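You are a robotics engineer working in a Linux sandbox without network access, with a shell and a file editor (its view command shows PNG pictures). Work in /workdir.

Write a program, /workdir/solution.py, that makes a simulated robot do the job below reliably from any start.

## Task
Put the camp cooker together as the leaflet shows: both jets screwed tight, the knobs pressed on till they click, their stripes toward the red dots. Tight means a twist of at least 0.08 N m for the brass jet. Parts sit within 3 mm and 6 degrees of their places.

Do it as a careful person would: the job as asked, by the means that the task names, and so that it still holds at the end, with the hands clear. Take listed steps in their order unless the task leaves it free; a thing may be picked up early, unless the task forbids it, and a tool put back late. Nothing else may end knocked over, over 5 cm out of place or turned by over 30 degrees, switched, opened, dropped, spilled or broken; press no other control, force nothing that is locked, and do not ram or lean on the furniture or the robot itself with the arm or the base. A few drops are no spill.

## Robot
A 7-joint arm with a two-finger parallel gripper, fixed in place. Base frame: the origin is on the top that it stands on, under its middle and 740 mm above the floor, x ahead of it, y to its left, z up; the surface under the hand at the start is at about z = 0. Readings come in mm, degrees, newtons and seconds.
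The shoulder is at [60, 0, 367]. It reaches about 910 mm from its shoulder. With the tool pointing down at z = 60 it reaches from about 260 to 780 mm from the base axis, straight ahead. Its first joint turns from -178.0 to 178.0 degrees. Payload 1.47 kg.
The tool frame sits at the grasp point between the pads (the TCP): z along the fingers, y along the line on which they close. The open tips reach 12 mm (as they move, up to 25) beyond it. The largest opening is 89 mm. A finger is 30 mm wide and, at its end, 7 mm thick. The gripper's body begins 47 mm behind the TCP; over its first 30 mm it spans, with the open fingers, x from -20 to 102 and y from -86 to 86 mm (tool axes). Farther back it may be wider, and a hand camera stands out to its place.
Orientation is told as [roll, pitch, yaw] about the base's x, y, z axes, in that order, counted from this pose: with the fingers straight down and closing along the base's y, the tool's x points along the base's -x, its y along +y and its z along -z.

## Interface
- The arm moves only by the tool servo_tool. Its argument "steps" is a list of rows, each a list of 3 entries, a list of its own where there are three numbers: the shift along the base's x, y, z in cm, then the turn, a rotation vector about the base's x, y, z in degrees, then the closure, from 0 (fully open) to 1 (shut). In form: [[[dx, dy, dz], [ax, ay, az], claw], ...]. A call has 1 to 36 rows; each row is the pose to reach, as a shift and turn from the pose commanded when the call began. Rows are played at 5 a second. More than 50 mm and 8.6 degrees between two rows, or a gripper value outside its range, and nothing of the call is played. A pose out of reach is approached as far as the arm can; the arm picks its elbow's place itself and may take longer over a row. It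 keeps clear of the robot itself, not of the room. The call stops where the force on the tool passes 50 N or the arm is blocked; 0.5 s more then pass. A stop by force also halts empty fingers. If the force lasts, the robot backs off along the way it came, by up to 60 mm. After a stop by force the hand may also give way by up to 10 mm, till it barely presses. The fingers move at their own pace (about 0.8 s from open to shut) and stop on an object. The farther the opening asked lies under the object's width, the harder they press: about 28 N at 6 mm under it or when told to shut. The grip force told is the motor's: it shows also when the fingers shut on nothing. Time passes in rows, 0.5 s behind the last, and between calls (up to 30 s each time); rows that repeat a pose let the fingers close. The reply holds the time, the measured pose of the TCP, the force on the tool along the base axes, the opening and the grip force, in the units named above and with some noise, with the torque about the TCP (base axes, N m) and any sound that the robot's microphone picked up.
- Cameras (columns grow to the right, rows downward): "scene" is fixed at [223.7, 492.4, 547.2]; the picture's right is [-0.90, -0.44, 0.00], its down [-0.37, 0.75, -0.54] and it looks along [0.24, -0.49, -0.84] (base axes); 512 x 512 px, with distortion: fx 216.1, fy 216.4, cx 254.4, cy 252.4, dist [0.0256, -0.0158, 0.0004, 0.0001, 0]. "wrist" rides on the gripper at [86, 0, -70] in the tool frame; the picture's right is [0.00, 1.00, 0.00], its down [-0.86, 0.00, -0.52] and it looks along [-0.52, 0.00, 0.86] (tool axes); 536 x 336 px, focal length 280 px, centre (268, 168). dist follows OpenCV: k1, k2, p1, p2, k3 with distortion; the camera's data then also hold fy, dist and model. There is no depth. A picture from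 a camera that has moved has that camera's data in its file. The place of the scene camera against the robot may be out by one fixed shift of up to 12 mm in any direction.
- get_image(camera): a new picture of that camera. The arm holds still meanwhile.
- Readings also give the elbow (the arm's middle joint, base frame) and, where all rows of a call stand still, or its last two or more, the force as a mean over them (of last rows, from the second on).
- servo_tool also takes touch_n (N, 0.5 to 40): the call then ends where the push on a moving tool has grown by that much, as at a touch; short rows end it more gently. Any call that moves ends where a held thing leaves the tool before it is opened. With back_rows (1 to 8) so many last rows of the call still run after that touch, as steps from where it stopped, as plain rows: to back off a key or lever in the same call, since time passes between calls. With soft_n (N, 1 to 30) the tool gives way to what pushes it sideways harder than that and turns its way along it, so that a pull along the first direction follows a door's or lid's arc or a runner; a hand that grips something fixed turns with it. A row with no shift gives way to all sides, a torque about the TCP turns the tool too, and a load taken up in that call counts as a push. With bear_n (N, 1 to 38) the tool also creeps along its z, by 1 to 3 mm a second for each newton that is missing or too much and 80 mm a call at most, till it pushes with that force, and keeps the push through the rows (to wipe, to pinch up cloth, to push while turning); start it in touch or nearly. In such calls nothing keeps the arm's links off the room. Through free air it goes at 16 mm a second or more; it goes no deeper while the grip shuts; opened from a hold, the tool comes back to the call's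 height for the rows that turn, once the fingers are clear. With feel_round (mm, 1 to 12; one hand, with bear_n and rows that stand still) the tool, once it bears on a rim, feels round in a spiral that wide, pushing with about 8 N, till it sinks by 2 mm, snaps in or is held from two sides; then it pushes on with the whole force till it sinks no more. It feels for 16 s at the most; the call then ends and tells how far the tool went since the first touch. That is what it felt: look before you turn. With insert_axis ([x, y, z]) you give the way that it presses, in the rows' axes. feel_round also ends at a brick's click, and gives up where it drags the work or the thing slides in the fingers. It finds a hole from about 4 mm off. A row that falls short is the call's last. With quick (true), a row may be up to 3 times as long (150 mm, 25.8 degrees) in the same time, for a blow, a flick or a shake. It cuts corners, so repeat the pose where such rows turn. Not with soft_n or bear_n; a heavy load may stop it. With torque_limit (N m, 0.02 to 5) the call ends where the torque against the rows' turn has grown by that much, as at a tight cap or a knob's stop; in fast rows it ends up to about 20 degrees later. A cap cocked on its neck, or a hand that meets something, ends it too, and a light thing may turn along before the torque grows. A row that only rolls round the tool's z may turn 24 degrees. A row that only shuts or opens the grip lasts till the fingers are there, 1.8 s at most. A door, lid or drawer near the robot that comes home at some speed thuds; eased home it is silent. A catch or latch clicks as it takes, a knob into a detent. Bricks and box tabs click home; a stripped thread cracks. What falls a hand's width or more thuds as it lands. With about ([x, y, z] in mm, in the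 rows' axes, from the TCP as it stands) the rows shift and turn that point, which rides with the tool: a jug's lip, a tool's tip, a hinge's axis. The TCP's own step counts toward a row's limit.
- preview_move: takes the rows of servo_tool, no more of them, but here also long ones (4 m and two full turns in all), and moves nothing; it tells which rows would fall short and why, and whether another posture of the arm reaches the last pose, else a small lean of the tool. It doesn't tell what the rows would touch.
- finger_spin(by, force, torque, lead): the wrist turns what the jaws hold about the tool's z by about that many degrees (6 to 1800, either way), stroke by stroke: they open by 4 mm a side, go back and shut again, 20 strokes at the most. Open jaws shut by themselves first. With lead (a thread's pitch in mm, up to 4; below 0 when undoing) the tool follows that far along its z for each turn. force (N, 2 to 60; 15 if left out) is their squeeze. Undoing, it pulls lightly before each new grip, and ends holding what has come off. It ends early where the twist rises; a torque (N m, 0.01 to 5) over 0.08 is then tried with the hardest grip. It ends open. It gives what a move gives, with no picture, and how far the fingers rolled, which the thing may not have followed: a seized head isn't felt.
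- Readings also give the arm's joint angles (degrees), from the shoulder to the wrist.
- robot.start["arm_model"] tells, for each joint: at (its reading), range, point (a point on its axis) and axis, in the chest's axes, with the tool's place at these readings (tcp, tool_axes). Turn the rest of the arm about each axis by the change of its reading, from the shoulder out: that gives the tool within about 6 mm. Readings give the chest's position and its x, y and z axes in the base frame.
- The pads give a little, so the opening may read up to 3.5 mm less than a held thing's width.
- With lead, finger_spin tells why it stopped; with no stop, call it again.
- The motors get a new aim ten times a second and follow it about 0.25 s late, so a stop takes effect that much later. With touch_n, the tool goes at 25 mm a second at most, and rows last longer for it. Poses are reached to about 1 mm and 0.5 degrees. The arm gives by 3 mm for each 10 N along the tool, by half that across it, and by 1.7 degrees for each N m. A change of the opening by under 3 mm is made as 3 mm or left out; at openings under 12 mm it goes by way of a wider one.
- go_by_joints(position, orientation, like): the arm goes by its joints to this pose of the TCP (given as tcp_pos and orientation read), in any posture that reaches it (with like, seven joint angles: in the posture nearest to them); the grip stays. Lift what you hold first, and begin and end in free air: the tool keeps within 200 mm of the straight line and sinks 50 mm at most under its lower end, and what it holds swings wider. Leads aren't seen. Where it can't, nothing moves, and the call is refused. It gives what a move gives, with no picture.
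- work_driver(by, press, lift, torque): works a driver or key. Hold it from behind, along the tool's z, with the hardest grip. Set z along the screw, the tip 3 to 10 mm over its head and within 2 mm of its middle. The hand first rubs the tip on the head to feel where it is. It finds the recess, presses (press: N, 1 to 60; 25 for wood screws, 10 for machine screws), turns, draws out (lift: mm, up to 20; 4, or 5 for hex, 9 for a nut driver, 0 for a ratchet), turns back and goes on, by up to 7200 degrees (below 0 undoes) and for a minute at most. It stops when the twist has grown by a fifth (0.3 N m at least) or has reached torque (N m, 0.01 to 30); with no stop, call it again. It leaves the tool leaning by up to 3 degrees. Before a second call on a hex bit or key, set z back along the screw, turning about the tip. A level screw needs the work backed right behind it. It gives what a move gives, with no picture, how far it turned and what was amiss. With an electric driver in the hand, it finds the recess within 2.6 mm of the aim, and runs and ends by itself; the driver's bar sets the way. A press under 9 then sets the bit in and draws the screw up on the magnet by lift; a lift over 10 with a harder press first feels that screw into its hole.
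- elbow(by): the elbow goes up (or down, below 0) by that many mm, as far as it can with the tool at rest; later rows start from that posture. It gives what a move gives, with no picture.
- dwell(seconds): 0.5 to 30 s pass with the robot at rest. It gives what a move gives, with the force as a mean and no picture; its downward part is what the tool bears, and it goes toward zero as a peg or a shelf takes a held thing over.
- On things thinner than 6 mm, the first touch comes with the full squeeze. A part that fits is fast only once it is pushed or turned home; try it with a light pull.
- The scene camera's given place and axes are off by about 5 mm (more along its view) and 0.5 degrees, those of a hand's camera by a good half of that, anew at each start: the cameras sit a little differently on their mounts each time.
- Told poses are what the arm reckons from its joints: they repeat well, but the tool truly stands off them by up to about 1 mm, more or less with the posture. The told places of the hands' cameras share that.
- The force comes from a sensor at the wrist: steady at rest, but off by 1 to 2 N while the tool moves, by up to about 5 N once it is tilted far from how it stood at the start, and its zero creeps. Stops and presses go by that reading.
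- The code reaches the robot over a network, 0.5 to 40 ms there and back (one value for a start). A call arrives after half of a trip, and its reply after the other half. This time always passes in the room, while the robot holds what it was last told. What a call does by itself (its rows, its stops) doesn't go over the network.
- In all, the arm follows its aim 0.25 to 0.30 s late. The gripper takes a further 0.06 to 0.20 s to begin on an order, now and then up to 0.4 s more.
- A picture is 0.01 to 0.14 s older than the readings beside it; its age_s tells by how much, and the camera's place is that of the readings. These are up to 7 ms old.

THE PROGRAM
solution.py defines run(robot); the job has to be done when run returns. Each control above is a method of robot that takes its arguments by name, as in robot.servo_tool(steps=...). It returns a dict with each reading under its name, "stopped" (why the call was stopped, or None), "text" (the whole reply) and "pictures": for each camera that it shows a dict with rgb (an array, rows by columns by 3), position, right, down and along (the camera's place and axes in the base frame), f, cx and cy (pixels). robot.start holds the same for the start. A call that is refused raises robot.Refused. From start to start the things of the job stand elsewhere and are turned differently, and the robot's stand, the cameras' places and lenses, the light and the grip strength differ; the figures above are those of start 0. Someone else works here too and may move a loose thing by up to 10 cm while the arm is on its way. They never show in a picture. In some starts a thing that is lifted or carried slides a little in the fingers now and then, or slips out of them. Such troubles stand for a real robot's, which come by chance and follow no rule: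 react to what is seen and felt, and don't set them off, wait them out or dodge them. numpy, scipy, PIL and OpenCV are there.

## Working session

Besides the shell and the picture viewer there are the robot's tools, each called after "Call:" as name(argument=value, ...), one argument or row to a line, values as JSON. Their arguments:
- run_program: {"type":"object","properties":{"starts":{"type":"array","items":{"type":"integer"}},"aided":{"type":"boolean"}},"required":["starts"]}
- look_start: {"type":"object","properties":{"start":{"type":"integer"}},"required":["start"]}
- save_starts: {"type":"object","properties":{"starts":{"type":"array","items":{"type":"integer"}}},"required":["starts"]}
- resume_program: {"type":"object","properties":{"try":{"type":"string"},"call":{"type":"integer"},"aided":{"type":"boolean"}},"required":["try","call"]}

Start 0 reads:
t: 0.0
tcp_pos: [333.1, -220.3, 267.2]
orientation: [0.0, -0.1, 0.0]
wrist_force: [0.0, 0.0, 0.0]
wrist_torque: [0.0, 0.0, 0.0]
width: 89.0
finger_force: 0.1
joint angles: [-49.0, -18.9, 9.8, 146.2, 4.0, 52.4, 137.8]
elbow: [37.1, 41.1, 661.0]
chest position: [0.1, -0.1, 367.1]
chest axes: [[1.0, 0.0, 0.0], [0.0, 1.0, 0.0], [0.0, 0.0, 1.0]]
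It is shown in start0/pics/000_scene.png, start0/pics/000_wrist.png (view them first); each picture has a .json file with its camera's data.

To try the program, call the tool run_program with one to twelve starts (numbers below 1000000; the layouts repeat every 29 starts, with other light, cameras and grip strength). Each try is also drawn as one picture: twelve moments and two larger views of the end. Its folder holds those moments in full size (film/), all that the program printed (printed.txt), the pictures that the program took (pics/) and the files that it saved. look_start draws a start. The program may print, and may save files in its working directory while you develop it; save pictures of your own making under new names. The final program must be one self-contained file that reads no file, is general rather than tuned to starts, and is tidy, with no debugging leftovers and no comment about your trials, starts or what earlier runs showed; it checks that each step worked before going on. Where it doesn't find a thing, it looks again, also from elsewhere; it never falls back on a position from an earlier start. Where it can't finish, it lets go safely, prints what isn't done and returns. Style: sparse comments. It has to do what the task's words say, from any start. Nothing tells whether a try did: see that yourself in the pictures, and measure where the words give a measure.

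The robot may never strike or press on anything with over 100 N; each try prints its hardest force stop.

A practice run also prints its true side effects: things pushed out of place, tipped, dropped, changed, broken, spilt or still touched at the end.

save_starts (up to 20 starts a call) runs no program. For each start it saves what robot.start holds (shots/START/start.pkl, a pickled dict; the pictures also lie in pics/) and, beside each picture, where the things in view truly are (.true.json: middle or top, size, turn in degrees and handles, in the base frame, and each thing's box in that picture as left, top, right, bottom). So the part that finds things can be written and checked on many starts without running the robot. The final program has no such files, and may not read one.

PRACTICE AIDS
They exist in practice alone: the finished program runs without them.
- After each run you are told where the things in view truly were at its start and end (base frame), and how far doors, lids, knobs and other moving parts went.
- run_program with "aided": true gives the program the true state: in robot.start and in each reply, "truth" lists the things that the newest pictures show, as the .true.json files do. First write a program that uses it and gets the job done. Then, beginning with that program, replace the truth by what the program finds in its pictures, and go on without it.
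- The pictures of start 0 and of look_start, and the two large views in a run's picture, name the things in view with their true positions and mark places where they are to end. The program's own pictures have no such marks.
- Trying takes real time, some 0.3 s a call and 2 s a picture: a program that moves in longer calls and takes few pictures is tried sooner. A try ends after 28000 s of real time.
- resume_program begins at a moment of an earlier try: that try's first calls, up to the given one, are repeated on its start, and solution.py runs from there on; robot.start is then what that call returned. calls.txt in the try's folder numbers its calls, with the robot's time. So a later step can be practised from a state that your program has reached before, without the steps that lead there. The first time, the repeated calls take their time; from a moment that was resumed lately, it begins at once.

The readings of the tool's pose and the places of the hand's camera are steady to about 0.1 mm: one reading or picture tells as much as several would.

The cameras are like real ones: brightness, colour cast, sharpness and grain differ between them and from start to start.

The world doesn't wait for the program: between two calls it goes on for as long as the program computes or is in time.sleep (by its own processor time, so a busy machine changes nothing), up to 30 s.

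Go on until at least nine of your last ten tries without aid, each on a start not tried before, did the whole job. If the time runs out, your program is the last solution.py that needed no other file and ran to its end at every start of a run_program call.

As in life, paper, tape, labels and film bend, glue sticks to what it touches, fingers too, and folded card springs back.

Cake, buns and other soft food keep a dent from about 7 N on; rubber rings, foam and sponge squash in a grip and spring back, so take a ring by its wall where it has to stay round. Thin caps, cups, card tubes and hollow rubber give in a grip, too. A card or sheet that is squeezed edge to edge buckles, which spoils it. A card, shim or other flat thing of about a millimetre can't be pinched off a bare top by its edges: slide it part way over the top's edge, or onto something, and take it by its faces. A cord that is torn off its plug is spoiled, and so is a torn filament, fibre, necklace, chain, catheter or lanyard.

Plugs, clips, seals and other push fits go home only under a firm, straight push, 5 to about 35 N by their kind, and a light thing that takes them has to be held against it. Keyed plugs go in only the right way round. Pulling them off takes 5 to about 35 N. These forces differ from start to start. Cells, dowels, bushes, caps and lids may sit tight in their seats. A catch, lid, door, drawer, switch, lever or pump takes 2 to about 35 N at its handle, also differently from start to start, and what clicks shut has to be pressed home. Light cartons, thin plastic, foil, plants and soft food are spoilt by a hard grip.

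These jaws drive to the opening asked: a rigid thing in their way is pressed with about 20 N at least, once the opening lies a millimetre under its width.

```bash
cd /workdir; ls -laR . | head -50; cat start0/pics/*.json; nproc; free -g; python3 -c "import cv2, numpy, scipy; print(cv2.__version__, numpy.__version__, scipy.__version__)"
```

```text
.:
total 16
drwxr-xr-x  4 agent agent 4096 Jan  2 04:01 .
drwxr-xr-x 22 root  root  4096 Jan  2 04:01 ..
drwxr-xr-x  2 agent agent 4096 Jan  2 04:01 pics
drwxr-xr-x  3 agent agent 4096 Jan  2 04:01 start0

./pics:
total 8
drwxr-xr-x 2 agent agent 4096 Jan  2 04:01 .
drwxr-xr-x 4 agent agent 4096 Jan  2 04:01 ..

./start0:
total 12
drwxr-xr-x 3 agent agent 4096 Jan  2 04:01 .
drwxr-xr-x 4 agent agent 4096 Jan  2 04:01 ..
drwxr-xr-x 2 agent agent 4096 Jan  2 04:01 pics

./start0/pics:
total 716
drwxr-xr-x 2 agent agent   4096 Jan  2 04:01 .
drwxr-xr-x 3 agent agent   4096 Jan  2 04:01 ..
-rw-r--r-- 1 agent agent    273 Jan  1  1970 000_scene.json
-rw-r--r-- 1 agent agent 423526 Jan  1  1970 000_scene.png
-rw-r--r-- 1 agent agent    194 Jan  1  1970 000_wrist.json
-rw-r--r-- 1 agent agent 286797 Jan  1  1970 000_wrist.png
{"position": [223.7, 492.4, 547.2], "right": [-0.8958, -0.4445, 0.0], "down": [-0.3736, 0.753, -0.5417], "along": [0.2408, -0.4853, -0.8406], "f": 216.1, "cx": 254.4, "cy": 252.4, "fy": 216.4, "dist": [0.0256, -0.0158, 0.0004, 0.0001, 0], "model": "radial", "age_s": 0.047}{"position": [246.6, -221.3, 337.2], "right": [-0.0003, 1.0, -0.0015], "down": [0.8558, 0.001, 0.5174], "along": [0.5174, -0.0012, -0.8558], "f": 280.4, "cx": 268.0, "cy": 168.0, "age_s": 0.025}2
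               total        used        free      shared  buff/cache   available
Mem:               3           0           3           0           0           3
Swap:              0           0           0
4.12.0 2.3.5 1.16.1
```

View /workdir/start0/pics/000_scene.png

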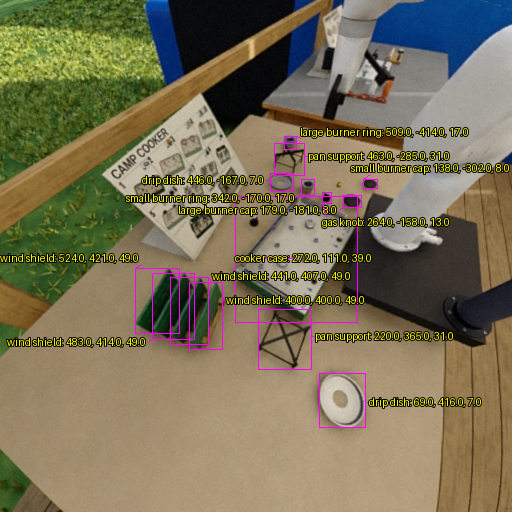

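View /workdir/start0/pics/000_wrist.png

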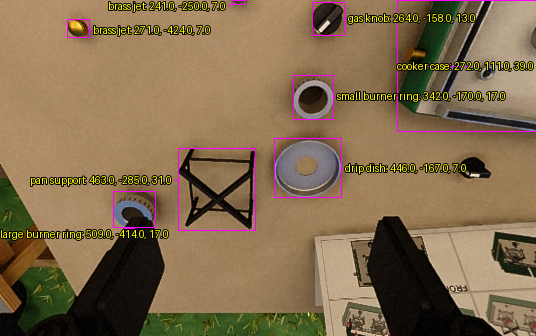

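Call:
save_starts(
  starts=[0,1,2,3,4,5,6,7,8,9,10,11,12,13,14,15,16,17,18,19],
)

```text
shots/0: start.pkl, pics/000_scene.true.json, pics/000_wrist.true.json
shots/1: start.pkl, pics/000_scene.true.json, pics/000_wrist.true.json
shots/2: start.pkl, pics/000_scene.true.json, pics/000_wrist.true.json
shots/3: start.pkl, pics/000_scene.true.json, pics/000_wrist.true.json
shots/4: start.pkl, pics/000_scene.true.json, pics/000_wrist.true.json
shots/5: start.pkl, pics/000_scene.true.json, pics/000_wrist.true.json
shots/6: start.pkl, pics/000_scene.true.json, pics/000_wrist.true.json
shots/7: start.pkl, pics/000_scene.true.json, pics/000_wrist.true.json
shots/8: start.pkl, pics/000_scene.true.json, pics/000_wrist.true.json
shots/9: start.pkl, pics/000_scene.true.json, pics/000_wrist.true.json
shots/10: start.pkl, pics/000_scene.true.json, pics/000_wrist.true.json
shots/11: start.pkl, pics/000_scene.true.json, pics/000_wrist.true.json
shots/12: start.pkl, pics/000_scene.true.json, pics/000_wrist.true.json
shots/13: start.pkl, pics/000_scene.true.json, pics/000_wrist.true.json
shots/14: start.pkl, pics/000_scene.true.json, pics/000_wrist.true.json
shots/15: start.pkl, pics/000_scene.true.json, pics/000_wrist.true.json
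shots/16: start.pkl, pics/000_scene.true.json, pics/000_wrist.true.json
shots/17: start.pkl, pics/000_scene.true.json, pics/000_wrist.true.json
shots/18: start.pkl, pics/000_scene.true.json, pics/000_wrist.true.json
shots/19: start.pkl, pics/000_scene.true.json, pics/000_wrist.true.json
```

Call:
look_start(
  start=1,
)

```text
t: 0.0
tcp_pos: [531.2, -2.6, 311.5]
orientation: [0.0, 0.0, 0.0]
wrist_force: [0.0, 0.0, 0.0]
wrist_torque: [0.0, 0.0, 0.0]
width: 88.8
finger_force: 0.1
joint angles: [98.6, -34.3, -86.0, 116.0, -36.5, 71.0, -153.0]
elbow: [136.1, -152.0, 611.0]
chest position: [0.2, 0.0, 367.0]
chest axes: [[1.0, 0.0, 0.0], [0.0, 1.0, 0.0], [0.0, 0.0, 1.0]]
pictures: runs/002_start1/pics/000_scene.png, runs/002_start1/pics/000_wrist.png
```

```bash
cd /workdir; ls -R shots/0 runs; cat shots/0/pics/000_scene.true.json; echo; cat shots/0/pics/000_wrist.true.json; python3 -c "
import pickle
d=pickle.load(open('shots/0/start.pkl','rb'))
for k,v in d.items():
    if k!='pictures': print(k,':',v)
for k,v in d['pictures'].items():
    print(k,{a:(b if a!='rgb' else b.shape) for a,b in v.items()})
"
```

```text
runs:
002_start1

runs/002_start1:
pics

runs/002_start1/pics:
000_scene.json
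000_scene.png
000_wrist.json
000_wrist.png

shots/0:
pics
start.pkl

shots/0/pics:
000_scene.json
000_scene.png
000_scene.true.json
000_wrist.json
000_wrist.png
000_wrist.true.json
{"time_s": 0.0, "things": [{"name": "cooker case", "centre": [272.0, 111.0, 39.0], "size": [356.0, 210.0, 77.0], "yaw": -98.0, "tilt": 0, "foot_top_z": [0.0, 77.0], "box": [235, 196, 357, 322]}, {"name": "drip dish", "centre": [69.0, 416.0, 7.0], "size": [89.0, 89.0, 14.0], "yaw": -103.0, "tilt": 0, "foot_top_z": [0.0, 14.0], "box": [319, 373, 365, 427]}, {"name": "large burner ring", "centre": [509.0, -414.0, 17.0], "size": [54.0, 53.0, 34.0], "yaw": 88.0, "tilt": 0, "foot_top_z": [0.0, 34.0], "box": [284, 136, 296, 149]}, {"name": "large burner cap", "centre": [179.0, -181.0, 8.0], "size": [58.0, 58.0, 15.0], "yaw": -58.0, "tilt": 0, "foot_top_z": [0.0, 15.0], "box": [343, 195, 361, 207]}, {"name": "pan support", "centre": [220.0, 365.0, 31.0], "size": [90.0, 90.0, 62.0], "yaw": -90.0, "tilt": 0, "foot_top_z": [0.0, 62.0], "box": [258, 309, 311, 369]}, {"name": "drip dish", "centre": [446.0, -167.0, 7.0], "size": [89.0, 89.0, 14.0], "yaw": -93.0, "tilt": 0, "foot_top_z": [0.0, 14.0], "box": [270, 173, 293, 191]}, {"name": "small burner ring", "centre": [342.0, -170.0, 17.0], "size": [44.0, 43.0, 34.0], "yaw": -148.0, "tilt": 0, "foot_top_z": [0.0, 34.0], "box": [301, 179, 314, 195]}, {"name": "small burner cap", "centre": [138.0, -302.0, 8.0], "size": [48.0, 48.0, 15.0], "yaw": -93.0, "tilt": 0, "foot_top_z": [0.0, 15.0], "box": [363, 179, 377, 188]}, {"name": "pan support", "centre": [463.0, -285.0, 31.0], "size": [90.0, 90.0, 62.0], "yaw": 87.0, "tilt": 0, "foot_top_z": [0.0, 62.0], "box": [274, 143, 304, 175]}, {"name": "wind shield", "centre": [400.0, 400.0, 49.0], "size": [140.0, 6.0, 85.0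], "yaw": -80.0, "tilt": 2, "foot_top_z": [6.0, 91.0], "box": [189, 282, 222, 349]}, {"name": "wind shield", "centre": [441.0, 407.0, 49.0], "size": [140.0, 6.0, 85.0], "yaw": -80.0, "tilt": 2, "foot_top_z": [6.0, 91.0], "box": [170, 277, 208, 344]}, {"name": "wind shield", "centre": [483.0, 414.0, 49.0], "size": [140.0, 6.0, 85.0], "yaw": -80.0, "tilt": 2, "foot_top_z": [6.0, 91.0], "box": [152, 273, 194, 339]}, {"name": "wind shield", "centre": [524.0, 421.0, 49.0], "size": [140.0, 6.0, 85.0], "yaw": -80.0, "tilt": 2, "foot_top_z": [6.0, 91.0], "box": [135, 268, 179, 333]}, {"name": "brass jet", "centre": [241.0, -250.0, 7.0], "size": [16.0, 16.0, 13.0], "yaw": 92.0, "tilt": 0, "foot_top_z": [0.0, 13.0]}, {"name": "gas knob", "centre": [264.0, -158.0, 13.0], "size": [30.0, 30.0, 25.0], "yaw": -134.0, "tilt": 0, "foot_top_z": [0.0, 25.0], "box": [322, 192, 331, 203]}, {"name": "brass jet", "centre": [271.0, -424.0, 7.0], "size": [16.0, 16.0, 13.0], "yaw": -59.0, "tilt": 0, "foot_top_z": [0.0, 13.0]}]}
{"time_s": 0.0, "things": [{"name": "cooker case", "centre": [272.0, 111.0, 39.0], "size": [356.0, 210.0, 77.0], "yaw": -98.0, "tilt": 0, "foot_top_z": [0.0, 77.0], "box": [397, 0, 536, 131]}, {"name": "drip dish", "centre": [69.0, 416.0, 7.0], "size": [89.0, 89.0, 14.0], "yaw": -103.0, "tilt": 0, "foot_top_z": [0.0, 14.0]}, {"name": "large burner ring", "centre": [509.0, -414.0, 17.0], "size": [54.0, 53.0, 34.0], "yaw": 88.0, "tilt": 0, "foot_top_z": [0.0, 34.0], "box": [113, 191, 155, 227]}, {"name": "large burner cap", "centre": [179.0, -181.0, 8.0], "size": [58.0, 58.0, 15.0], "yaw": -58.0, "tilt": 0, "foot_top_z": [0.0, 15.0]}, {"name": "pan support", "centre": [220.0, 365.0, 31.0], "size": [90.0, 90.0, 62.0], "yaw": -90.0, "tilt": 0, "foot_top_z": [0.0, 62.0]}, {"name":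 "drip dish", "centre": [446.0, -167.0, 7.0], "size": [89.0, 89.0, 14.0], "yaw": -93.0, "tilt": 0, "foot_top_z": [0.0, 14.0], "box": [274, 138, 341, 197]}, {"name": "small burner ring", "centre": [342.0, -170.0, 17.0], "size": [44.0, 43.0, 34.0], "yaw": -148.0, "tilt": 0, "foot_top_z": [0.0, 34.0], "box": [293, 75, 333, 119]}, {"name": "small burner cap", "centre": [138.0, -302.0, 8.0], "size": [48.0, 48.0, 15.0], "yaw": -93.0, "tilt": 0, "foot_top_z": [0.0, 15.0]}, {"name": "pan support", "centre": [463.0, -285.0, 31.0], "size": [90.0, 90.0, 62.0], "yaw": 87.0, "tilt": 0, "foot_top_z": [0.0, 62.0], "box": [178, 148, 255, 230]}, {"name": "wind shield", "centre": [400.0, 400.0, 49.0], "size": [140.0, 6.0, 85.0], "yaw": -80.0, "tilt": 2, "foot_top_z": [6.0, 91.0]}, {"name": "wind shield", "centre": [441.0, 407.0, 49.0], "size": [140.0, 6.0, 85.0], "yaw": -80.0, "tilt": 2, "foot_top_z": [6.0, 91.0]}, {"name": "wind shield", "centre": [483.0, 414.0, 49.0], "size": [140.0, 6.0, 85.0], "yaw": -80.0, "tilt": 2, "foot_top_z": [6.0, 91.0]}, {"name": "wind shield", "centre": [524.0, 421.0, 49.0], "size": [140.0, 6.0, 85.0], "yaw": -80.0, "tilt": 2, "foot_top_z": [6.0, 91.0]}, {"name": "brass jet", "centre": [241.0, -250.0, 7.0], "size": [16.0, 16.0, 13.0], "yaw": 92.0, "tilt": 0, "foot_top_z": [0.0, 13.0], "box": [232, 0, 244, 4]}, {"name": "gas knob", "centre": [264.0, -158.0, 13.0], "size": [30.0, 30.0, 25.0], "yaw": -134.0, "tilt": 0, "foot_top_z": [0.0, 25.0], "box": [312, 2, 344, 35]}, {"name": "brass jet", "centre": [271.0, -424.0, 7.0], "size": [16.0, 16.0, 13.0], "yaw": -59.0, "tilt": 0, "foot_top_z": [0.0, 13.0], "box": [67, 19, 89, 37]}]}stopped : None
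text : t: 0.0
tcp_pos: [333.1, -220.3, 267.2]
orientation: [0.0, -0.1, 0.0]
wrist_force: [0.0, 0.0, 0.0]
wrist_torque: [0.0, 0.0, 0.0]
width: 89.0
finger_force: 0.1
joint angles: [-49.0, -18.9, 9.8, 146.2, 4.0, 52.4, 137.8]
elbow: [37.1, 41.1, 661.0]
chest position: [0.1, -0.1, 367.1]
chest axes: [[1.0, 0.0, 0.0], [0.0, 1.0, 0.0], [0.0, 0.0, 1.0]]
t : 0.0
tcp_pos : [333.1, -220.3, 267.2]
orientation : [0.0, -0.1, 0.0]
wrist_force : [0.0, 0.0, 0.0]
wrist_torque : [0.0, 0.0, 0.0]
width : 89.0
finger_force : 0.1
joint angles : [-49.0, -18.9, 9.8, 146.2, 4.0, 52.4, 137.8]
elbow : [37.1, 41.1, 661.0]
chest position : [0.1, -0.1, 367.1]
chest axes : [[1.0, 0.0, 0.0], [0.0, 1.0, 0.0], [0.0, 0.0, 1.0]]
arm_model : {'at': [-49.01, -18.91, 9.83, 146.23, 4.01, 52.41, 137.84], 'range': [[-175.0, 175.0], [-116.0, 118.0], [-175.0, 175.0], [-3.0, 181.0], [-175.0, 175.0], [-95.0, 178.0], [-175.0, 175.0]], 'point': [[60.0, 0.0, 0.0], [60.0, 0.0, 0.0], [-2.3, 71.7, 277.2], [36.6, 40.6, 294.0], [276.6, -169.2, 146.7], [276.6, -169.2, 146.7], [333.0, -220.3, 49.8]], 'axis': [[0.0, 0.0, 1.0], [0.7548, 0.6559, 0.0], [-0.2126, 0.2446, 0.946], [0.6378, 0.7682, -0.0553], [0.5882, -0.5322, -0.609], [0.671, 0.7414, 0.0001], [0.001, -0.0007, -1.0]], 'slides': [False, False, False, False, False, False, False], 'tcp': [333.2, -220.4, -100.0], 'tool_axes': [[-1.0, -0.0003, -0.001], [-0.0003, 1.0, -0.0007], [0.001, -0.0007, -1.0]]}
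scene {'position': array([223.7, 492.4, 547.2]), 'right': array([-0.8958, -0.4445,  0.    ]), 'down': array([-0.3736,  0.753 , -0.5417]), 'along': array([ 0.2408, -0.4853, -0.8406]), 'f': 216.1, 'cx': 254.4, 'cy': 252.4, 'fy': 216.4, 'dist': array([ 0.0256, -0.0158,  0.0004,  0.0001,  0.    ]), 'model': 'radial', 'age_s': 0.047, 'rgb': (512, 512, 3)}
wrist {'position': array([ 246.6, -221.3,  337.2]), 'right': array([-3.0e-04,  1.0e+00, -1.5e-03]), 'down': array([0.8558, 0.001 , 0.5174]), 'along': array([ 0.5174, -0.0012, -0.8558]), 'f': 280.4, 'cx': 268.0, 'cy': 168.0, 'age_s': 0.025, 'rgb': (336, 536, 3)}
```

View /workdir/runs/002_start1/pics/000_scene.png

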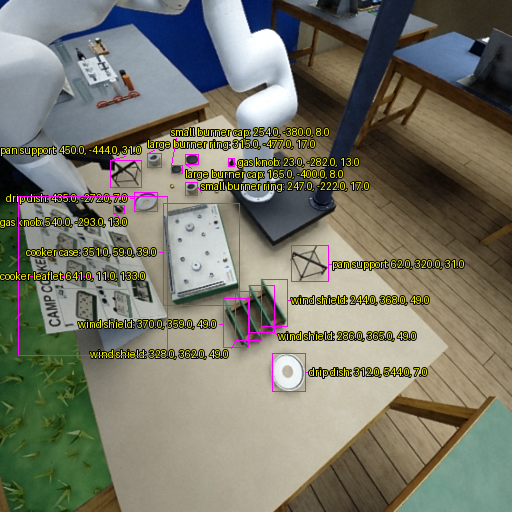

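View /workdir/runs/002_start1/pics/000_wrist.png

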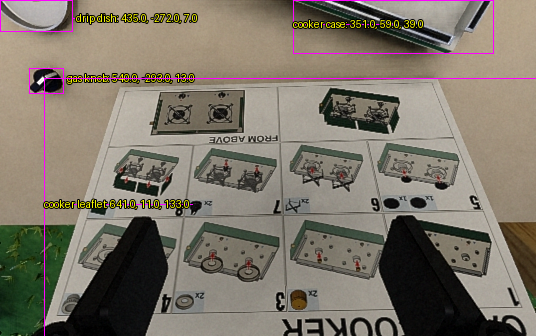

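```bash
cd /workdir; cat > tools_mont.py <<'E'
import sys, cv2, numpy as np
def mont(files, out, cols, scale=1.0):
    ims=[cv2.imread(f) for f in files]
    ims=[cv2.resize(i,None,fx=scale,fy=scale,interpolation=cv2.INTER_CUBIC if scale>1 else cv2.INTER_AREA) for i in ims]
    h=max(i.shape[0] for i in ims); w=max(i.shape[1] for i in ims)
    rows=(len(ims)+cols-1)//cols
    M=np.zeros((rows*h,cols*w,3),np.uint8)
    for k,i in enumerate(ims):
        M[k//cols*h:k//cols*h+i.shape[0],k%cols*w:k%cols*w+i.shape[1]]=i
        cv2.putText(M,str(k),(k%cols*w+3,k//cols*h+14),0,0.5,(0,255,255),1)
    cv2.imwrite(out,M)
if __name__=='__main__':
    mont(sys.argv[4:],sys.argv[1],int(sys.argv[2]),float(sys.argv[3]))
E
mkdir -p v; python3 tools_mont.py v/a.png 4 0.9 $(for i in $(seq 0 11); do echo shots/$i/pics/000_scene.png; done)
python3 - <<'E'
import json,pickle
for s in range(20):
    d=pickle.load(open(f'shots/{s}/start.pkl','rb'))
    t=json.load(open(f'shots/{s}/pics/000_scene.true.json'))['things']
    print(s,d['tcp_pos'],d['orientation'],d['chest position'],d['pictures']['scene']['position'],d['pictures']['scene']['f'],d['pictures']['wrist']['f'], d['pictures']['wrist']['rgb'].shape,d['pictures']['scene']['rgb'].shape, len(t))
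    for x in t:
        if 'case' in x['name'] or 'leaf' in x['name']: print('    ',x['name'],x['centre'],x['size'],x['yaw'])
E
```

```text
0 [333.1, -220.3, 267.2] [0.0, -0.1, 0.0] [0.1, -0.1, 367.1] [223.7 492.4 547.2] 216.1 280.4 (336, 536, 3) (512, 512, 3) 16
     cooker case [272.0, 111.0, 39.0] [356.0, 210.0, 77.0] -98.0
1 [531.2, -2.6, 311.5] [0.0, 0.0, 0.0] [0.2, 0.0, 367.0] [396.1 494.  707.3] 218.6 280.4 (336, 536, 3) (512, 512, 3) 16
     cooker case [351.0, 59.0, 39.0] [356.0, 210.0, 77.0] -107.0
     cooker leaflet [641.0, 11.0, 133.0] [420.0, 193.0, 265.0] -89.0
2 [419.4, -196.3, 318.5] [0.0, 0.0, -0.1] [-0.2, 0.1, 366.9] [ 221.6 -492.2  707.6] 236.7 280.4 (336, 536, 3) (512, 512, 3) 16
     cooker case [282.0, 26.0, 39.0] [356.0, 210.0, 77.0] -95.0
3 [524.7, -96.9, 264.7] [0.0, -0.1, 0.1] [-0.0, -0.1, 367.0] [ 218.3 -492.5  707.5] 218.5 280.4 (336, 536, 3) (512, 512, 3) 16
     cooker case [377.0, 146.0, 39.0] [356.0, 210.0, 77.0] -97.0
     cooker leaflet [650.0, 112.0, 133.0] [420.0, 193.0, 265.0] -96.0
4 [461.0, -42.7, 296.9] [0.0, 0.0, 0.1] [0.0, 0.1, 367.0] [223.6 642.8 707.7] 220.9 280.4 (336, 536, 3) (512, 512, 3) 16
     cooker case [282.0, 174.0, 39.0] [356.0, 210.0, 77.0] -101.0
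5 [386.5, -365.5, 339.0] [-0.2, -0.3, 0.2] [-0.2, -0.1, 367.1] [395.3 492.6 708.2] 223.7 280.4 (336, 536, 3) (512, 512, 3) 16
     cooker case [277.0, 30.0, 39.0] [356.0, 210.0, 77.0] -86.0
6 [363.0, -316.2, 323.4] [-0.1, 0.0, -0.1] [-0.0, 0.0, 367.0] [395.  492.  708.7] 216.6 280.4 (336, 536, 3) (512, 512, 3) 15
     cooker case [273.0, 56.0, 39.0] [356.0, 210.0, 77.0] -94.0
7 [461.4, -42.8, 309.1] [-0.1, -0.1, 0.0] [0.2, -0.1, 366.9] [397.  493.6 707.4] 236.7 280.4 (336, 536, 3) (512, 512, 3) 16
     cooker case [295.0, 206.0, 39.0] [356.0, 210.0, 77.0] 92.0
     cooker leaflet [582.0, 223.0, 133.0] [420.0, 193.0, 265.0] -93.0
8 [412.2, 31.4, 367.6] [0.0, 0.0, 0.1] [0.0, -0.1, 367.0] [223.4 493.8 707.2] 217.4 280.4 (336, 536, 3) (512, 512, 3) 16
     cooker case [299.0, 77.0, 39.0] [356.0, 210.0, 77.0] -91.0
     cooker leaflet [653.0, 117.0, 133.0] [420.0, 193.0, 265.0] -94.0
9 [397.0, 357.4, 358.9] [0.0, 0.0, 0.0] [-0.1, 0.0, 367.1] [223.7 495.1 706.8] 227.1 280.4 (336, 536, 3) (512, 512, 3) 16
     cooker case [286.0, 76.0, 39.0] [356.0, 210.0, 77.0] -89.0
10 [488.4, 215.0, 264.8] [0.0, 0.0, 0.1] [-0.1, -0.0, 367.1] [219.4 640.6 708.6] 251.7 280.4 (336, 536, 3) (512, 512, 3) 16
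     cooker case [335.0, -26.0, 39.0] [356.0, 210.0, 77.0] -102.0
11 [431.0, 17.3, 302.9] [-0.1, 0.0, 0.2] [0.3, -0.2, 367.1] [225.1 643.8 707.7] 216.1 280.4 (336, 536, 3) (512, 512, 3) 16
     cooker case [298.0, 158.0, 39.0] [356.0, 210.0, 77.0] -89.0
12 [311.2, -232.9, 335.0] [-0.1, -0.1, 0.0] [0.0, -0.1, 367.0] [394.5 493.9 547.8] 216.1 280.4 (336, 536, 3) (512, 512, 3) 15
     cooker case [275.0, 126.0, 39.0] [356.0, 210.0, 77.0] -90.0
13 [343.4, 367.8, 298.0] [0.0, 0.0, -0.1] [0.0, 0.1, 367.1] [  54.5 -638.   552.1] 252.0 280.4 (336, 536, 3) (512, 512, 3) 16
     cooker case [362.0, 174.0, 39.0] [356.0, 210.0, 77.0] -88.0
14 [313.7, -398.2, 318.5] [-0.1, 0.0, 0.0] [-0.0, 0.0, 367.0] [221.8 493.  547.3] 216.1 280.4 (336, 536, 3) (512, 512, 3) 16
     cooker case [301.0, 33.0, 39.0] [356.0, 210.0, 77.0] -95.0
15 [341.9, -265.4, 260.9] [0.0, 0.0, 0.0] [0.1, -0.0, 366.9] [ 221.8 -492.8  547.4] 245.4 280.4 (336, 536, 3) (512, 512, 3) 16
     cooker case [267.0, -3.0, 39.0] [356.0, 210.0, 77.0] -94.0
16 [462.4, 17.5, 296.6] [0.0, 0.0, 0.0] [0.1, 0.1, 366.9] [399.  640.6 708.8] 257.7 280.4 (336, 536, 3) (512, 512, 3) 16
     cooker case [282.0, 58.0, 39.0] [356.0, 210.0, 77.0] -91.0
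17 [429.5, 181.0, 313.3] [0.0, 0.0, 0.0] [-0.1, -0.2, 367.1] [ 397.  -490.8  708.9] 232.5 280.4 (336, 536, 3) (512, 512, 3) 16
     cooker case [370.0, 92.0, 39.0] [356.0, 210.0, 77.0] -83.0
18 [332.0, -180.8, 311.7] [0.0, 0.0, 0.0] [0.0, -0.0, 367.0] [224.4 494.6 547.1] 216.1 280.4 (336, 536, 3) (512, 512, 3) 16
     cooker case [363.0, 155.0, 39.0] [356.0, 210.0, 77.0] -89.0
19 [356.7, 331.0, 315.8] [0.0, 0.0, 0.0] [-0.0, -0.1, 367.0] [ 395.7 -640.5  709.6] 223.7 280.4 (336, 536, 3) (512, 512, 3) 16
     cooker case [287.0, 73.0, 39.0] [356.0, 210.0, 77.0] -93.0
```

View /workdir/v/a.png

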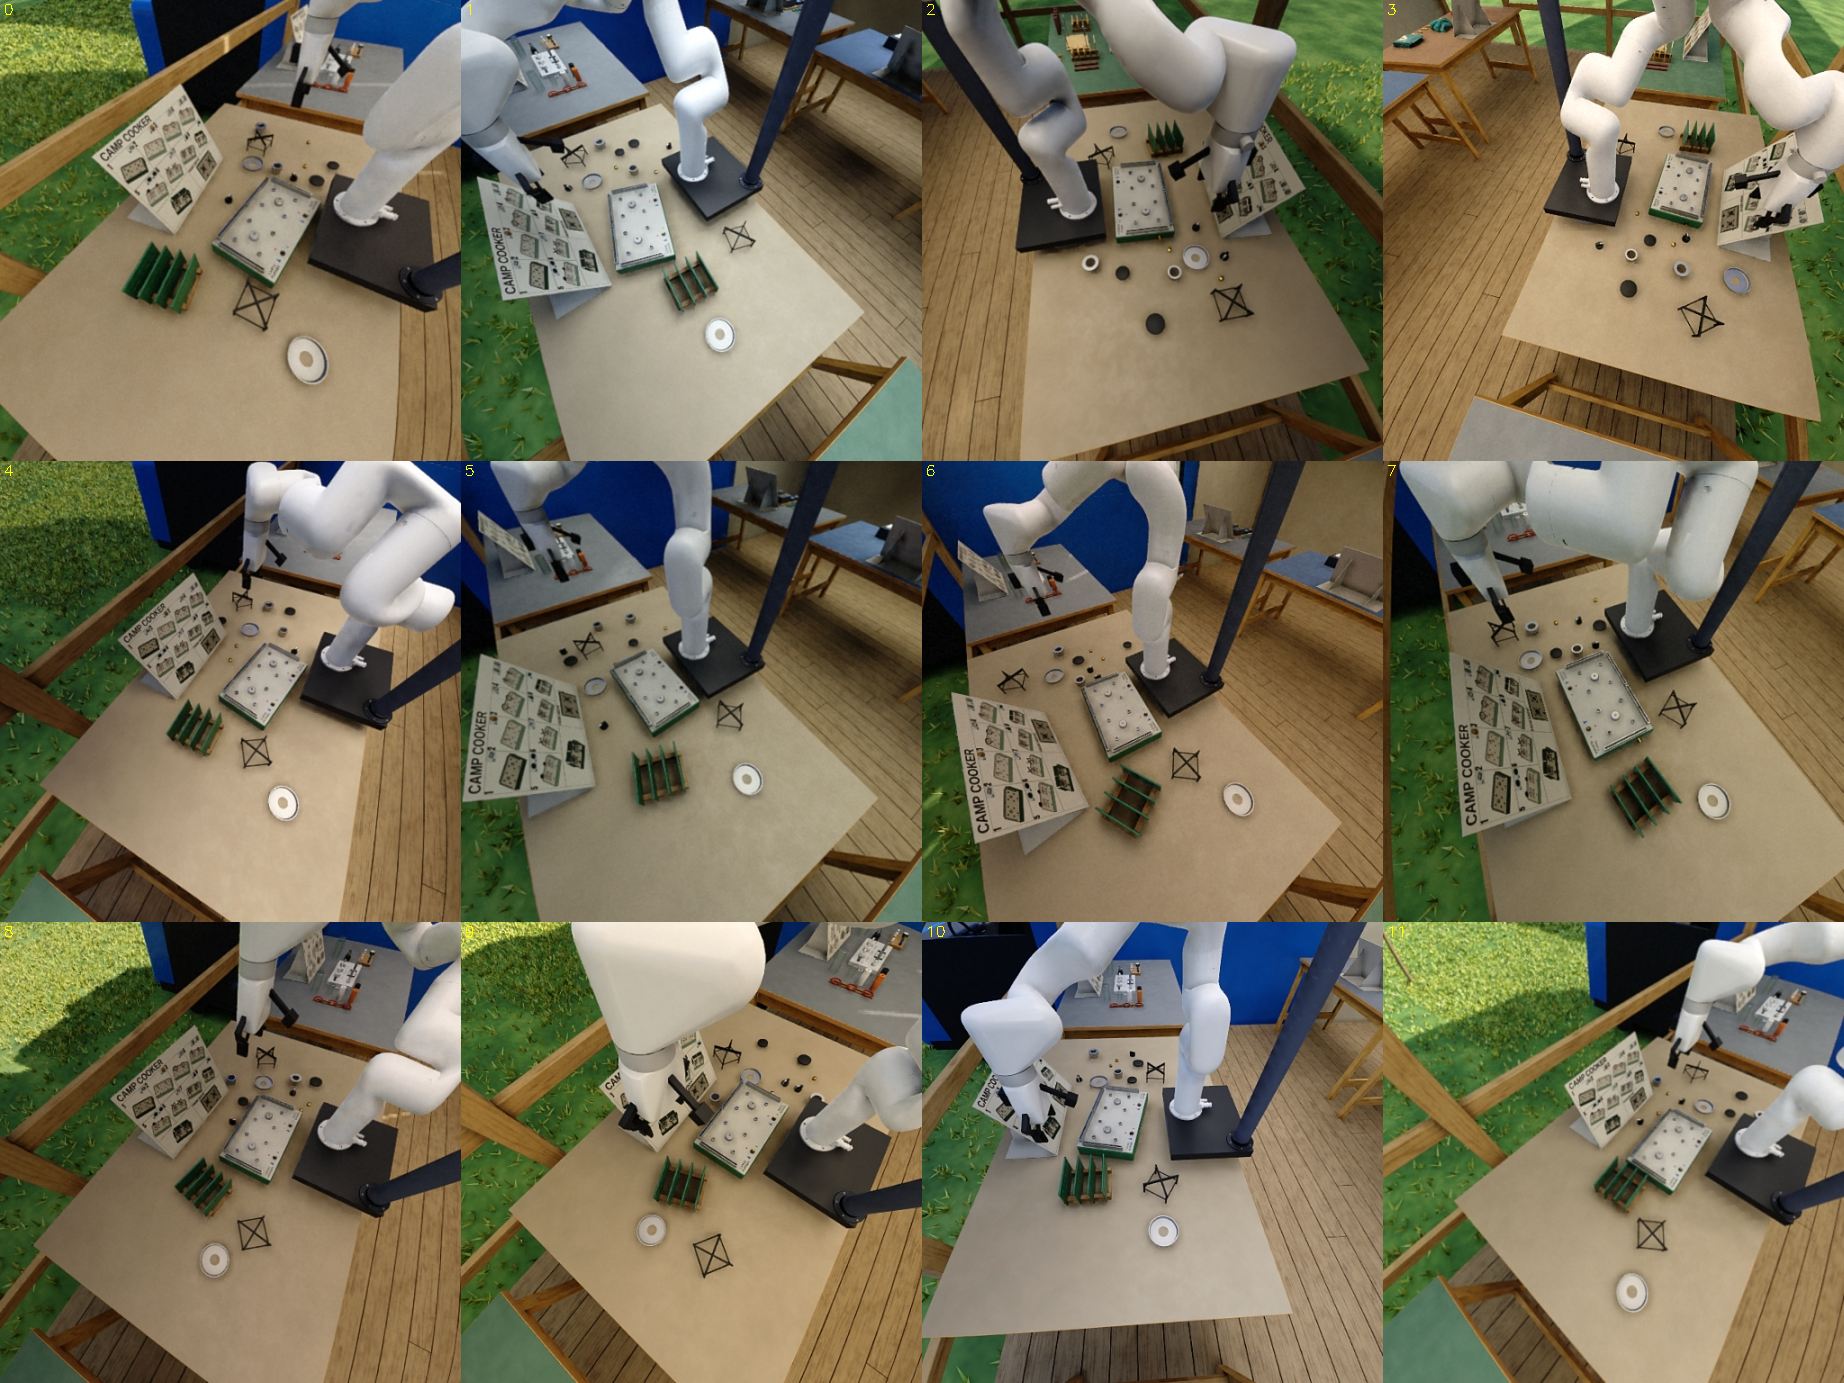

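```bash
cd /workdir; cat > base.py <<'E'
import numpy as np, cv2, pickle
from scipy.spatial.transform import Rotation as Rot
R0=np.diag([-1.,1,-1])
CAM_P=np.array([86.,0,-70]); CAM_R=np.array([[0,1,0],[-0.856,0,-0.517],[-0.517,0,0.856]]).T
def rot(rpy): return Rot.from_euler('xyz',rpy,degrees=True).as_matrix()@R0
def rpy(R): return Rot.from_matrix(R@R0.T).as_euler('xyz',degrees=True)
class Arm:
    def __init__(s,robot):
        s.r=robot; s.last=robot.start; s.claw=0.; s.n=0
        s.p=np.array(robot.start['tcp_pos'],float); s.R=rot(robot.start['orientation'])
    def upd(s,o):
        s.last=o; s.p=np.array(o['tcp_pos'],float); s.R=rot(o['orientation'])
        return o
    def go(s,p=None,R=None,claw=None,step=40,ang=8,hold=0,**kw):
        p=s.p if p is None else np.array(p,float); R=s.R if R is None else R
        if claw is not None: s.claw=claw
        while True:
            d=p-s.p; w=Rot.from_matrix(R@s.R.T).as_rotvec(degrees=True)
            n=max(1,int(np.ceil(max(np.linalg.norm(d)/step,np.linalg.norm(w)/ang))))
            m=min(n,36-hold)
            rows=[[list(d*k/n/10),list(w*k/n),s.claw] for k in range(1,m+1)]
            rows+=[rows[-1]]*hold
            o=s.upd(s.r.servo_tool(steps=rows,**kw))
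            if m==n or o['stopped']: return o
    def cam(s,cpos,target,yaw_dir):
        a=np.array(target,float)-cpos; a/=np.linalg.norm(a)
        r=np.array(yaw_dir,float); r-=a*(r@a); r/=np.linalg.norm(r)
        C=np.c_[r,np.cross(a,r),a]; R=C@CAM_R.T
        R=Rot.from_matrix(R).as_matrix()
        return np.array(cpos)-R@CAM_P,R
    def pic(s,cam='wrist'):
        return s.r.get_image(camera=cam)
E
cat > exp1.py <<'E'
def run(robot):
    A=Arm(robot)
    T={t['name']:t for t in robot.start['truth']} if not isinstance(robot.start['truth'],dict) else None
    print(robot.start['truth'])
    o=A.go([380,0,330]); print(o['text'], o.keys(), o['pictures'].keys())
    # leaflet
    n=np.array([-0.89,0,0.45]); up=np.array([0.45,0,0.89]); c=np.array([612,11,133.])
    p,R=A.cam(c+n*330,c,[0,1,0]); print(p,rpy(R))
    o=A.go(p,R,claw=0); print(o['text']); A.pic()
    for v in (85,15,-55):
        for u in ((150,50,-50,-150) if v!=15 else (-150,-50,50,150)):
            t=c+up*(v+25)+np.array([0,u,0])
            p,R=A.cam(t+n*155,t,[0,1,0])
            o=A.go(p,R); print(np.round(p),o['tcp_pos'],o['stopped']); A.pic()
    A.go([380,0,330],rot([0,0,0]))
E
cat base.py exp1.py > solution.py
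```

```text
(no output)
```

Call:
run_program(
  starts=[1],
  aided=true,
)

```text
start 1: the program ran to its end; ended at 23 s after 28 calls; force stops 0; side effects: none; picture: runs/003_start1/film.png
truly, at the start (base frame, mm): cooker case middle [351.0, 59.0, 39.0], turned -107.0 degrees; drip dish middle [312.0, 544.0, 7.0], turned 102.0 degrees; large burner ring middle [315.0, -477.0, 17.0], turned -54.0 degrees; large burner cap middle [165.0, -400.0, 8.0], turned -10.0 degrees; pan support middle [62.0, 320.0, 31.0], turned -16.0 degrees; drip dish middle [435.0, -272.0, 7.0], turned -112.0 degrees; small burner ring middle [247.0, -222.0, 17.0], turned 168.0 degrees; small burner cap middle [254.0, -380.0, 8.0], turned 148.0 degrees; pan support middle [450.0, -444.0, 31.0], turned 154.0 degrees; wind shield middle [244.0, 368.0, 49.0], turned -94.0 degrees; wind shield middle [286.0, 365.0, 49.0], turned -94.0 degrees; wind shield middle [328.0, 362.0, 49.0], turned -94.0 degrees; wind shield middle [370.0, 359.0, 49.0], turned -94.0 degrees; gas knob middle [23.0, -282.0, 13.0], turned -66.0 degrees; gas knob middle [540.0, -293.0, 13.0], turned 34.0 degrees; cooker leaflet middle [641.0, 11.0, 133.0], turned -89.0 degrees
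truly, at the end (base frame, mm): cooker case middle [351.0, 59.0, 39.0], turned -107.0 degrees; drip dish middle [312.0, 544.0, 7.0], turned 102.0 degrees; large burner ring middle [315.0, -477.0, 17.0], turned -54.0 degrees; large burner cap middle [165.0, -400.0, 8.0], turned -10.0 degrees; pan support middle [62.0, 320.0, 31.0], turned -16.0 degrees; drip dish middle [435.0, -272.0, 7.0], turned -112.0 degrees; small burner ring middle [247.0, -222.0, 17.0], turned 168.0 degrees; small burner cap middle [254.0, -380.0, 8.0], turned 148.0 degrees; pan support middle [450.0, -444.0, 31.0], turned 154.0 degrees; wind shield middle [244.0, 368.0, 49.0], turned -94.0 degrees; wind shield middle [286.0, 365.0, 49.0], turned -94.0 degrees; wind shield middle [328.0, 362.0, 49.0], turned -94.0 degrees; wind shield middle [370.0, 359.0, 49.0], turned -94.0 degrees; gas knob middle [23.0, -282.0, 13.0], turned -66.0 degrees; brass jet middle [311.0, -296.0, 7.0], turned 131.0 degrees; gas knob middle [540.0, -293.0, 13.0], turned 34.0 degrees
ld', 'centre': [286.0, 365.0, 49.0], 'size': [140.0, 6.0, 85.0], 'yaw': -94.0, 'tilt': 2, 'foot_top_z': [6.0, 91.0]}, {'name': 'wind shield', 'centre': [328.0, 362.0, 49.0], 'size': [140.0, 6.0, 85.0], 'yaw': -94.0, 'tilt': 2, 'foot_top_z': [6.0, 91.0]}, {'name': 'wind shield', 'centre': [370.0, 359.0, 49.0], 'size': [140.0, 6.0, 85.0], 'yaw': -94.0, 'tilt': 2, 'foot_top_z': [6.0, 91.0]}, {'name': 'gas knob', 'centre': [23.0, -282.0, 13.0], 'size': [30.0, 30.0, 25.0], 'yaw': -66.0, 'tilt': 0, 'foot_top_z': [0.0, 25.0]}, {'name': 'gas knob', 'centre': [540.0, -293.0, 13.0], 'size': [30.0, 30.0, 25.0], 'yaw': 34.0, 'tilt': 0, 'foot_top_z': [0.0, 25.0]}, {'name': 'cooker leaflet', 'centre': [641.0, 11.0, 133.0], 'size': [420.0, 193.0, 265.0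], 'yaw': -89.0, 'tilt': 0, 'foot_top_z': [0.0, 265.0]}]
t: 1.4
tcp_pos: [379.9, -0.1, 329.4]
orientation: [0.0, -0.3, 0.0]
wrist_force: [-0.3, -0.2, 0.1]
wrist_torque: [0.02, -0.04, 0.01]
width: 88.8
finger_force: 0.0
joint angles: [63.9, -51.5, -50.0, 141.7, -37.7, 79.6, -144.9]
elbow: [4.0, -205.1, 576.0]
joints allow a turn about the tool's z of: [360.0, -70.0]
chest position: [0.2, 0.0, 367.0]
chest axes: [[1.0, 0.0, 0.0], [0.0, 1.0, 0.0], [0.0, 0.0, 1.0]] dict_keys(['stopped', 'text', 't', 'tcp_pos', 'orientation', 'wrist_force', 'wrist_torque', 'width', 'finger_force', 'joint angles', 'elbow', "joints allow a turn about the tool's z of", 'chest position', 'chest axes', 'truth', 'pictures']) dict_keys([])
[428.33781252  11.         267.80037171] [  0.         -32.04721965   0.        ]
t: 2.7
tcp_pos: [428.4, 11.3, 268.1]
orientation: [-0.2, -31.4, 0.1]
wrist_force: [-0.9, -0.3, 0.4]
wrist_torque: [0.03, -0.08, 0.04]
width: 88.8
finger_force: 0.1
joint angles: [52.5, -52.6, -57.6, 163.1, -77.7, 40.3, -125.2]
elbow: [-36.3, -198.0, 567.1]
joints allow a turn about the tool's z of: [360.0, -50.0]
chest position: [0.2, 0.0, 367.0]
chest axes: [[1.0, 0.0, 0.0], [0.0, 1.0, 0.0], [0.0, 0.0, 1.0]]
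[634. 161. 287.] [633.0, 160.2, 286.6] None
[634.  61. 287.] [634.5, 61.8, 288.1] None
[634. -39. 287.] [632.9, -39.2, 286.4] None
[ 634. -139.  287.] [634.0, -138.4, 286.9] None
[ 602. -139.  225.] [603.1, -140.0, 225.2] None
[602. -39. 225.] [601.2, -38.8, 224.1] None
[602.  61. 225.] [602.4, 61.1, 225.2] None
[602. 161. 225.] [602.4, 160.8, 224.8] None
[571. 161. 162.] [570.5, 160.9, 162.3] None
[571.  61. 162.] [570.4, 61.7, 162.8] None
[571. -39. 162.] [570.1, -38.1, 161.6] None
[ 571. -139.  162.] [570.2, -139.5, 162.6] None
```

```bash
cd /workdir; ls runs/003_start1 runs/003_start1/pics; cat runs/003_start1/calls.txt | head; P=runs/003_start1/pics; python3 tools_mont.py v/a.png 1 2.5 $(ls $P/*wrist.png | sed -n 2p);
```

```text
runs/003_start1:
calls.txt
film
film.png
pics
printed.txt
solution.py

runs/003_start1/pics:
000_scene.json
000_scene.png
000_wrist.json
000_wrist.png
003_wrist.json
003_wrist.png
006_wrist.json
006_wrist.png
008_wrist.json
008_wrist.png
010_wrist.json
010_wrist.png
012_wrist.json
012_wrist.png
015_wrist.json
015_wrist.png
017_wrist.json
017_wrist.png
019_wrist.json
019_wrist.png
021_wrist.json
021_wrist.png
023_wrist.json
023_wrist.png
026_wrist.json
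026_wrist.png
028_wrist.json
028_wrist.png
030_wrist.json
030_wrist.png
1 1.4 s servo_tool
2 2.7 s servo_tool
3 2.7 s get_image
4 5.4 s servo_tool
5 5.4 s get_image
6 7.3 s servo_tool
7 7.3 s get_image
8 8.6 s servo_tool
9 8.6 s get_image
10 9.7 s servo_tool
```

View /workdir/v/a.png

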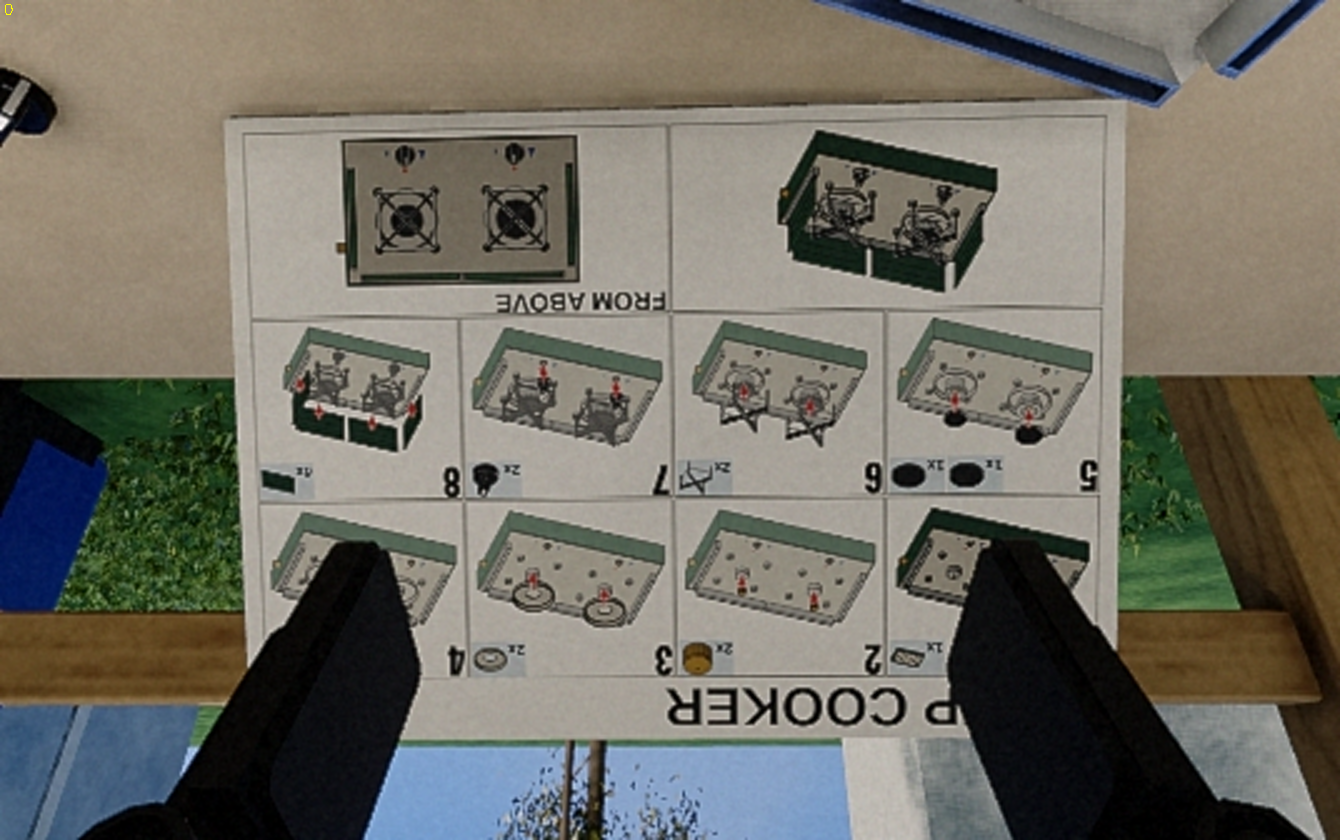

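View /workdir/runs/003_start1/film.png

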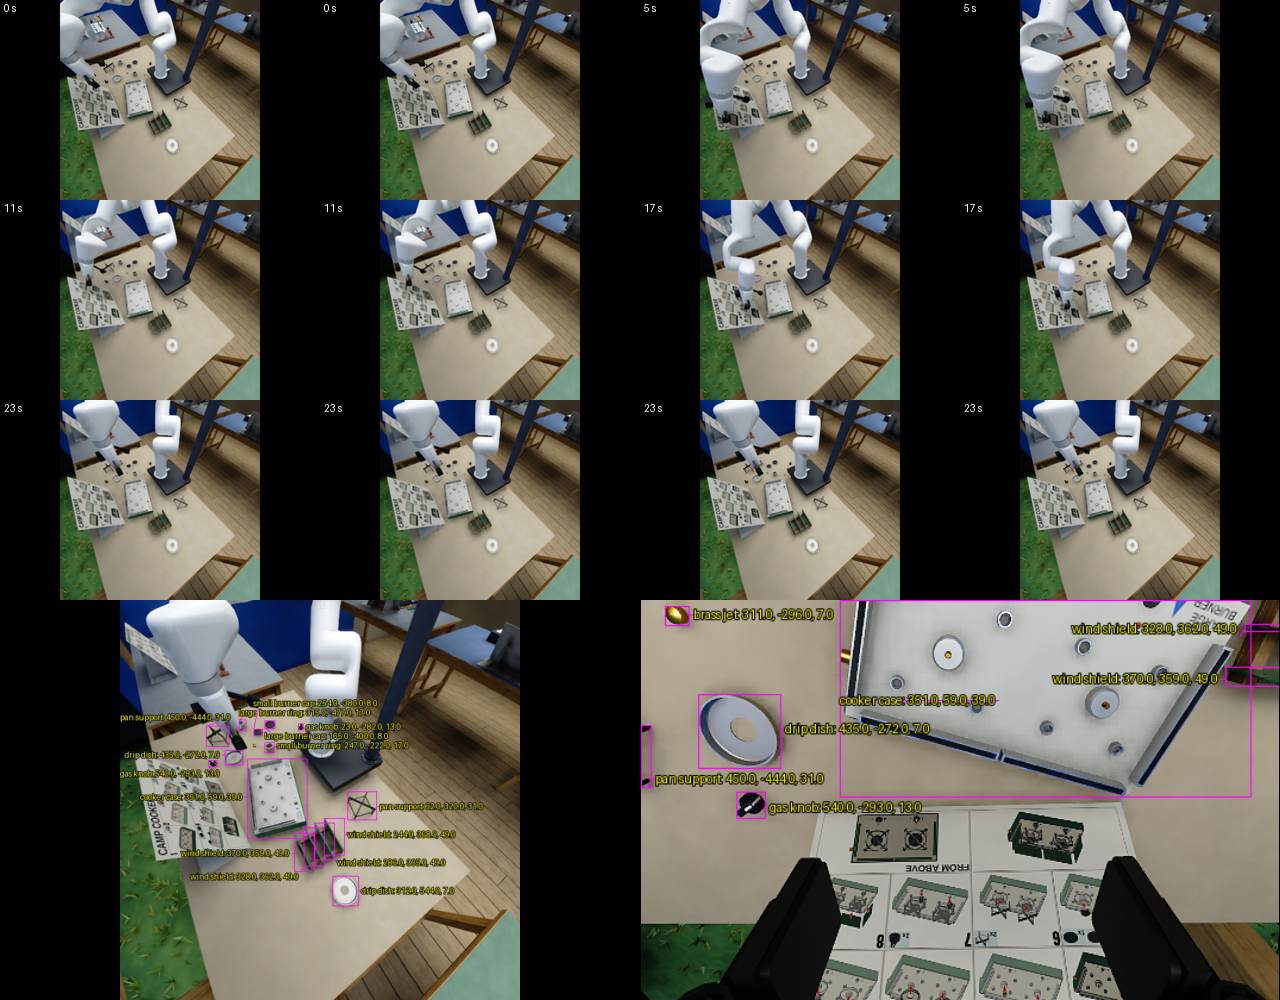

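```bash
cd /workdir; python3 - <<'E'
import cv2,numpy as np,glob
fs=sorted(glob.glob('runs/003_start1/pics/*wrist.png'))[2:]
ims=[cv2.resize(cv2.rotate(cv2.imread(f),cv2.ROTATE_180)[60:336,100:436],None,fx=2.6,fy=2.6,interpolation=cv2.INTER_CUBIC) for f in fs]
def g(k): return np.vstack([np.hstack([ims[k[0]],ims[k[1]]]),np.hstack([ims[k[2]],ims[k[3]]])])
cv2.imwrite('v/a.png',g([0,1,2,3])); cv2.imwrite('v/b.png',g([7,6,5,4])); cv2.imwrite('v/c.png',g([8,9,10,11]))
E
```

```text
(no output)
```

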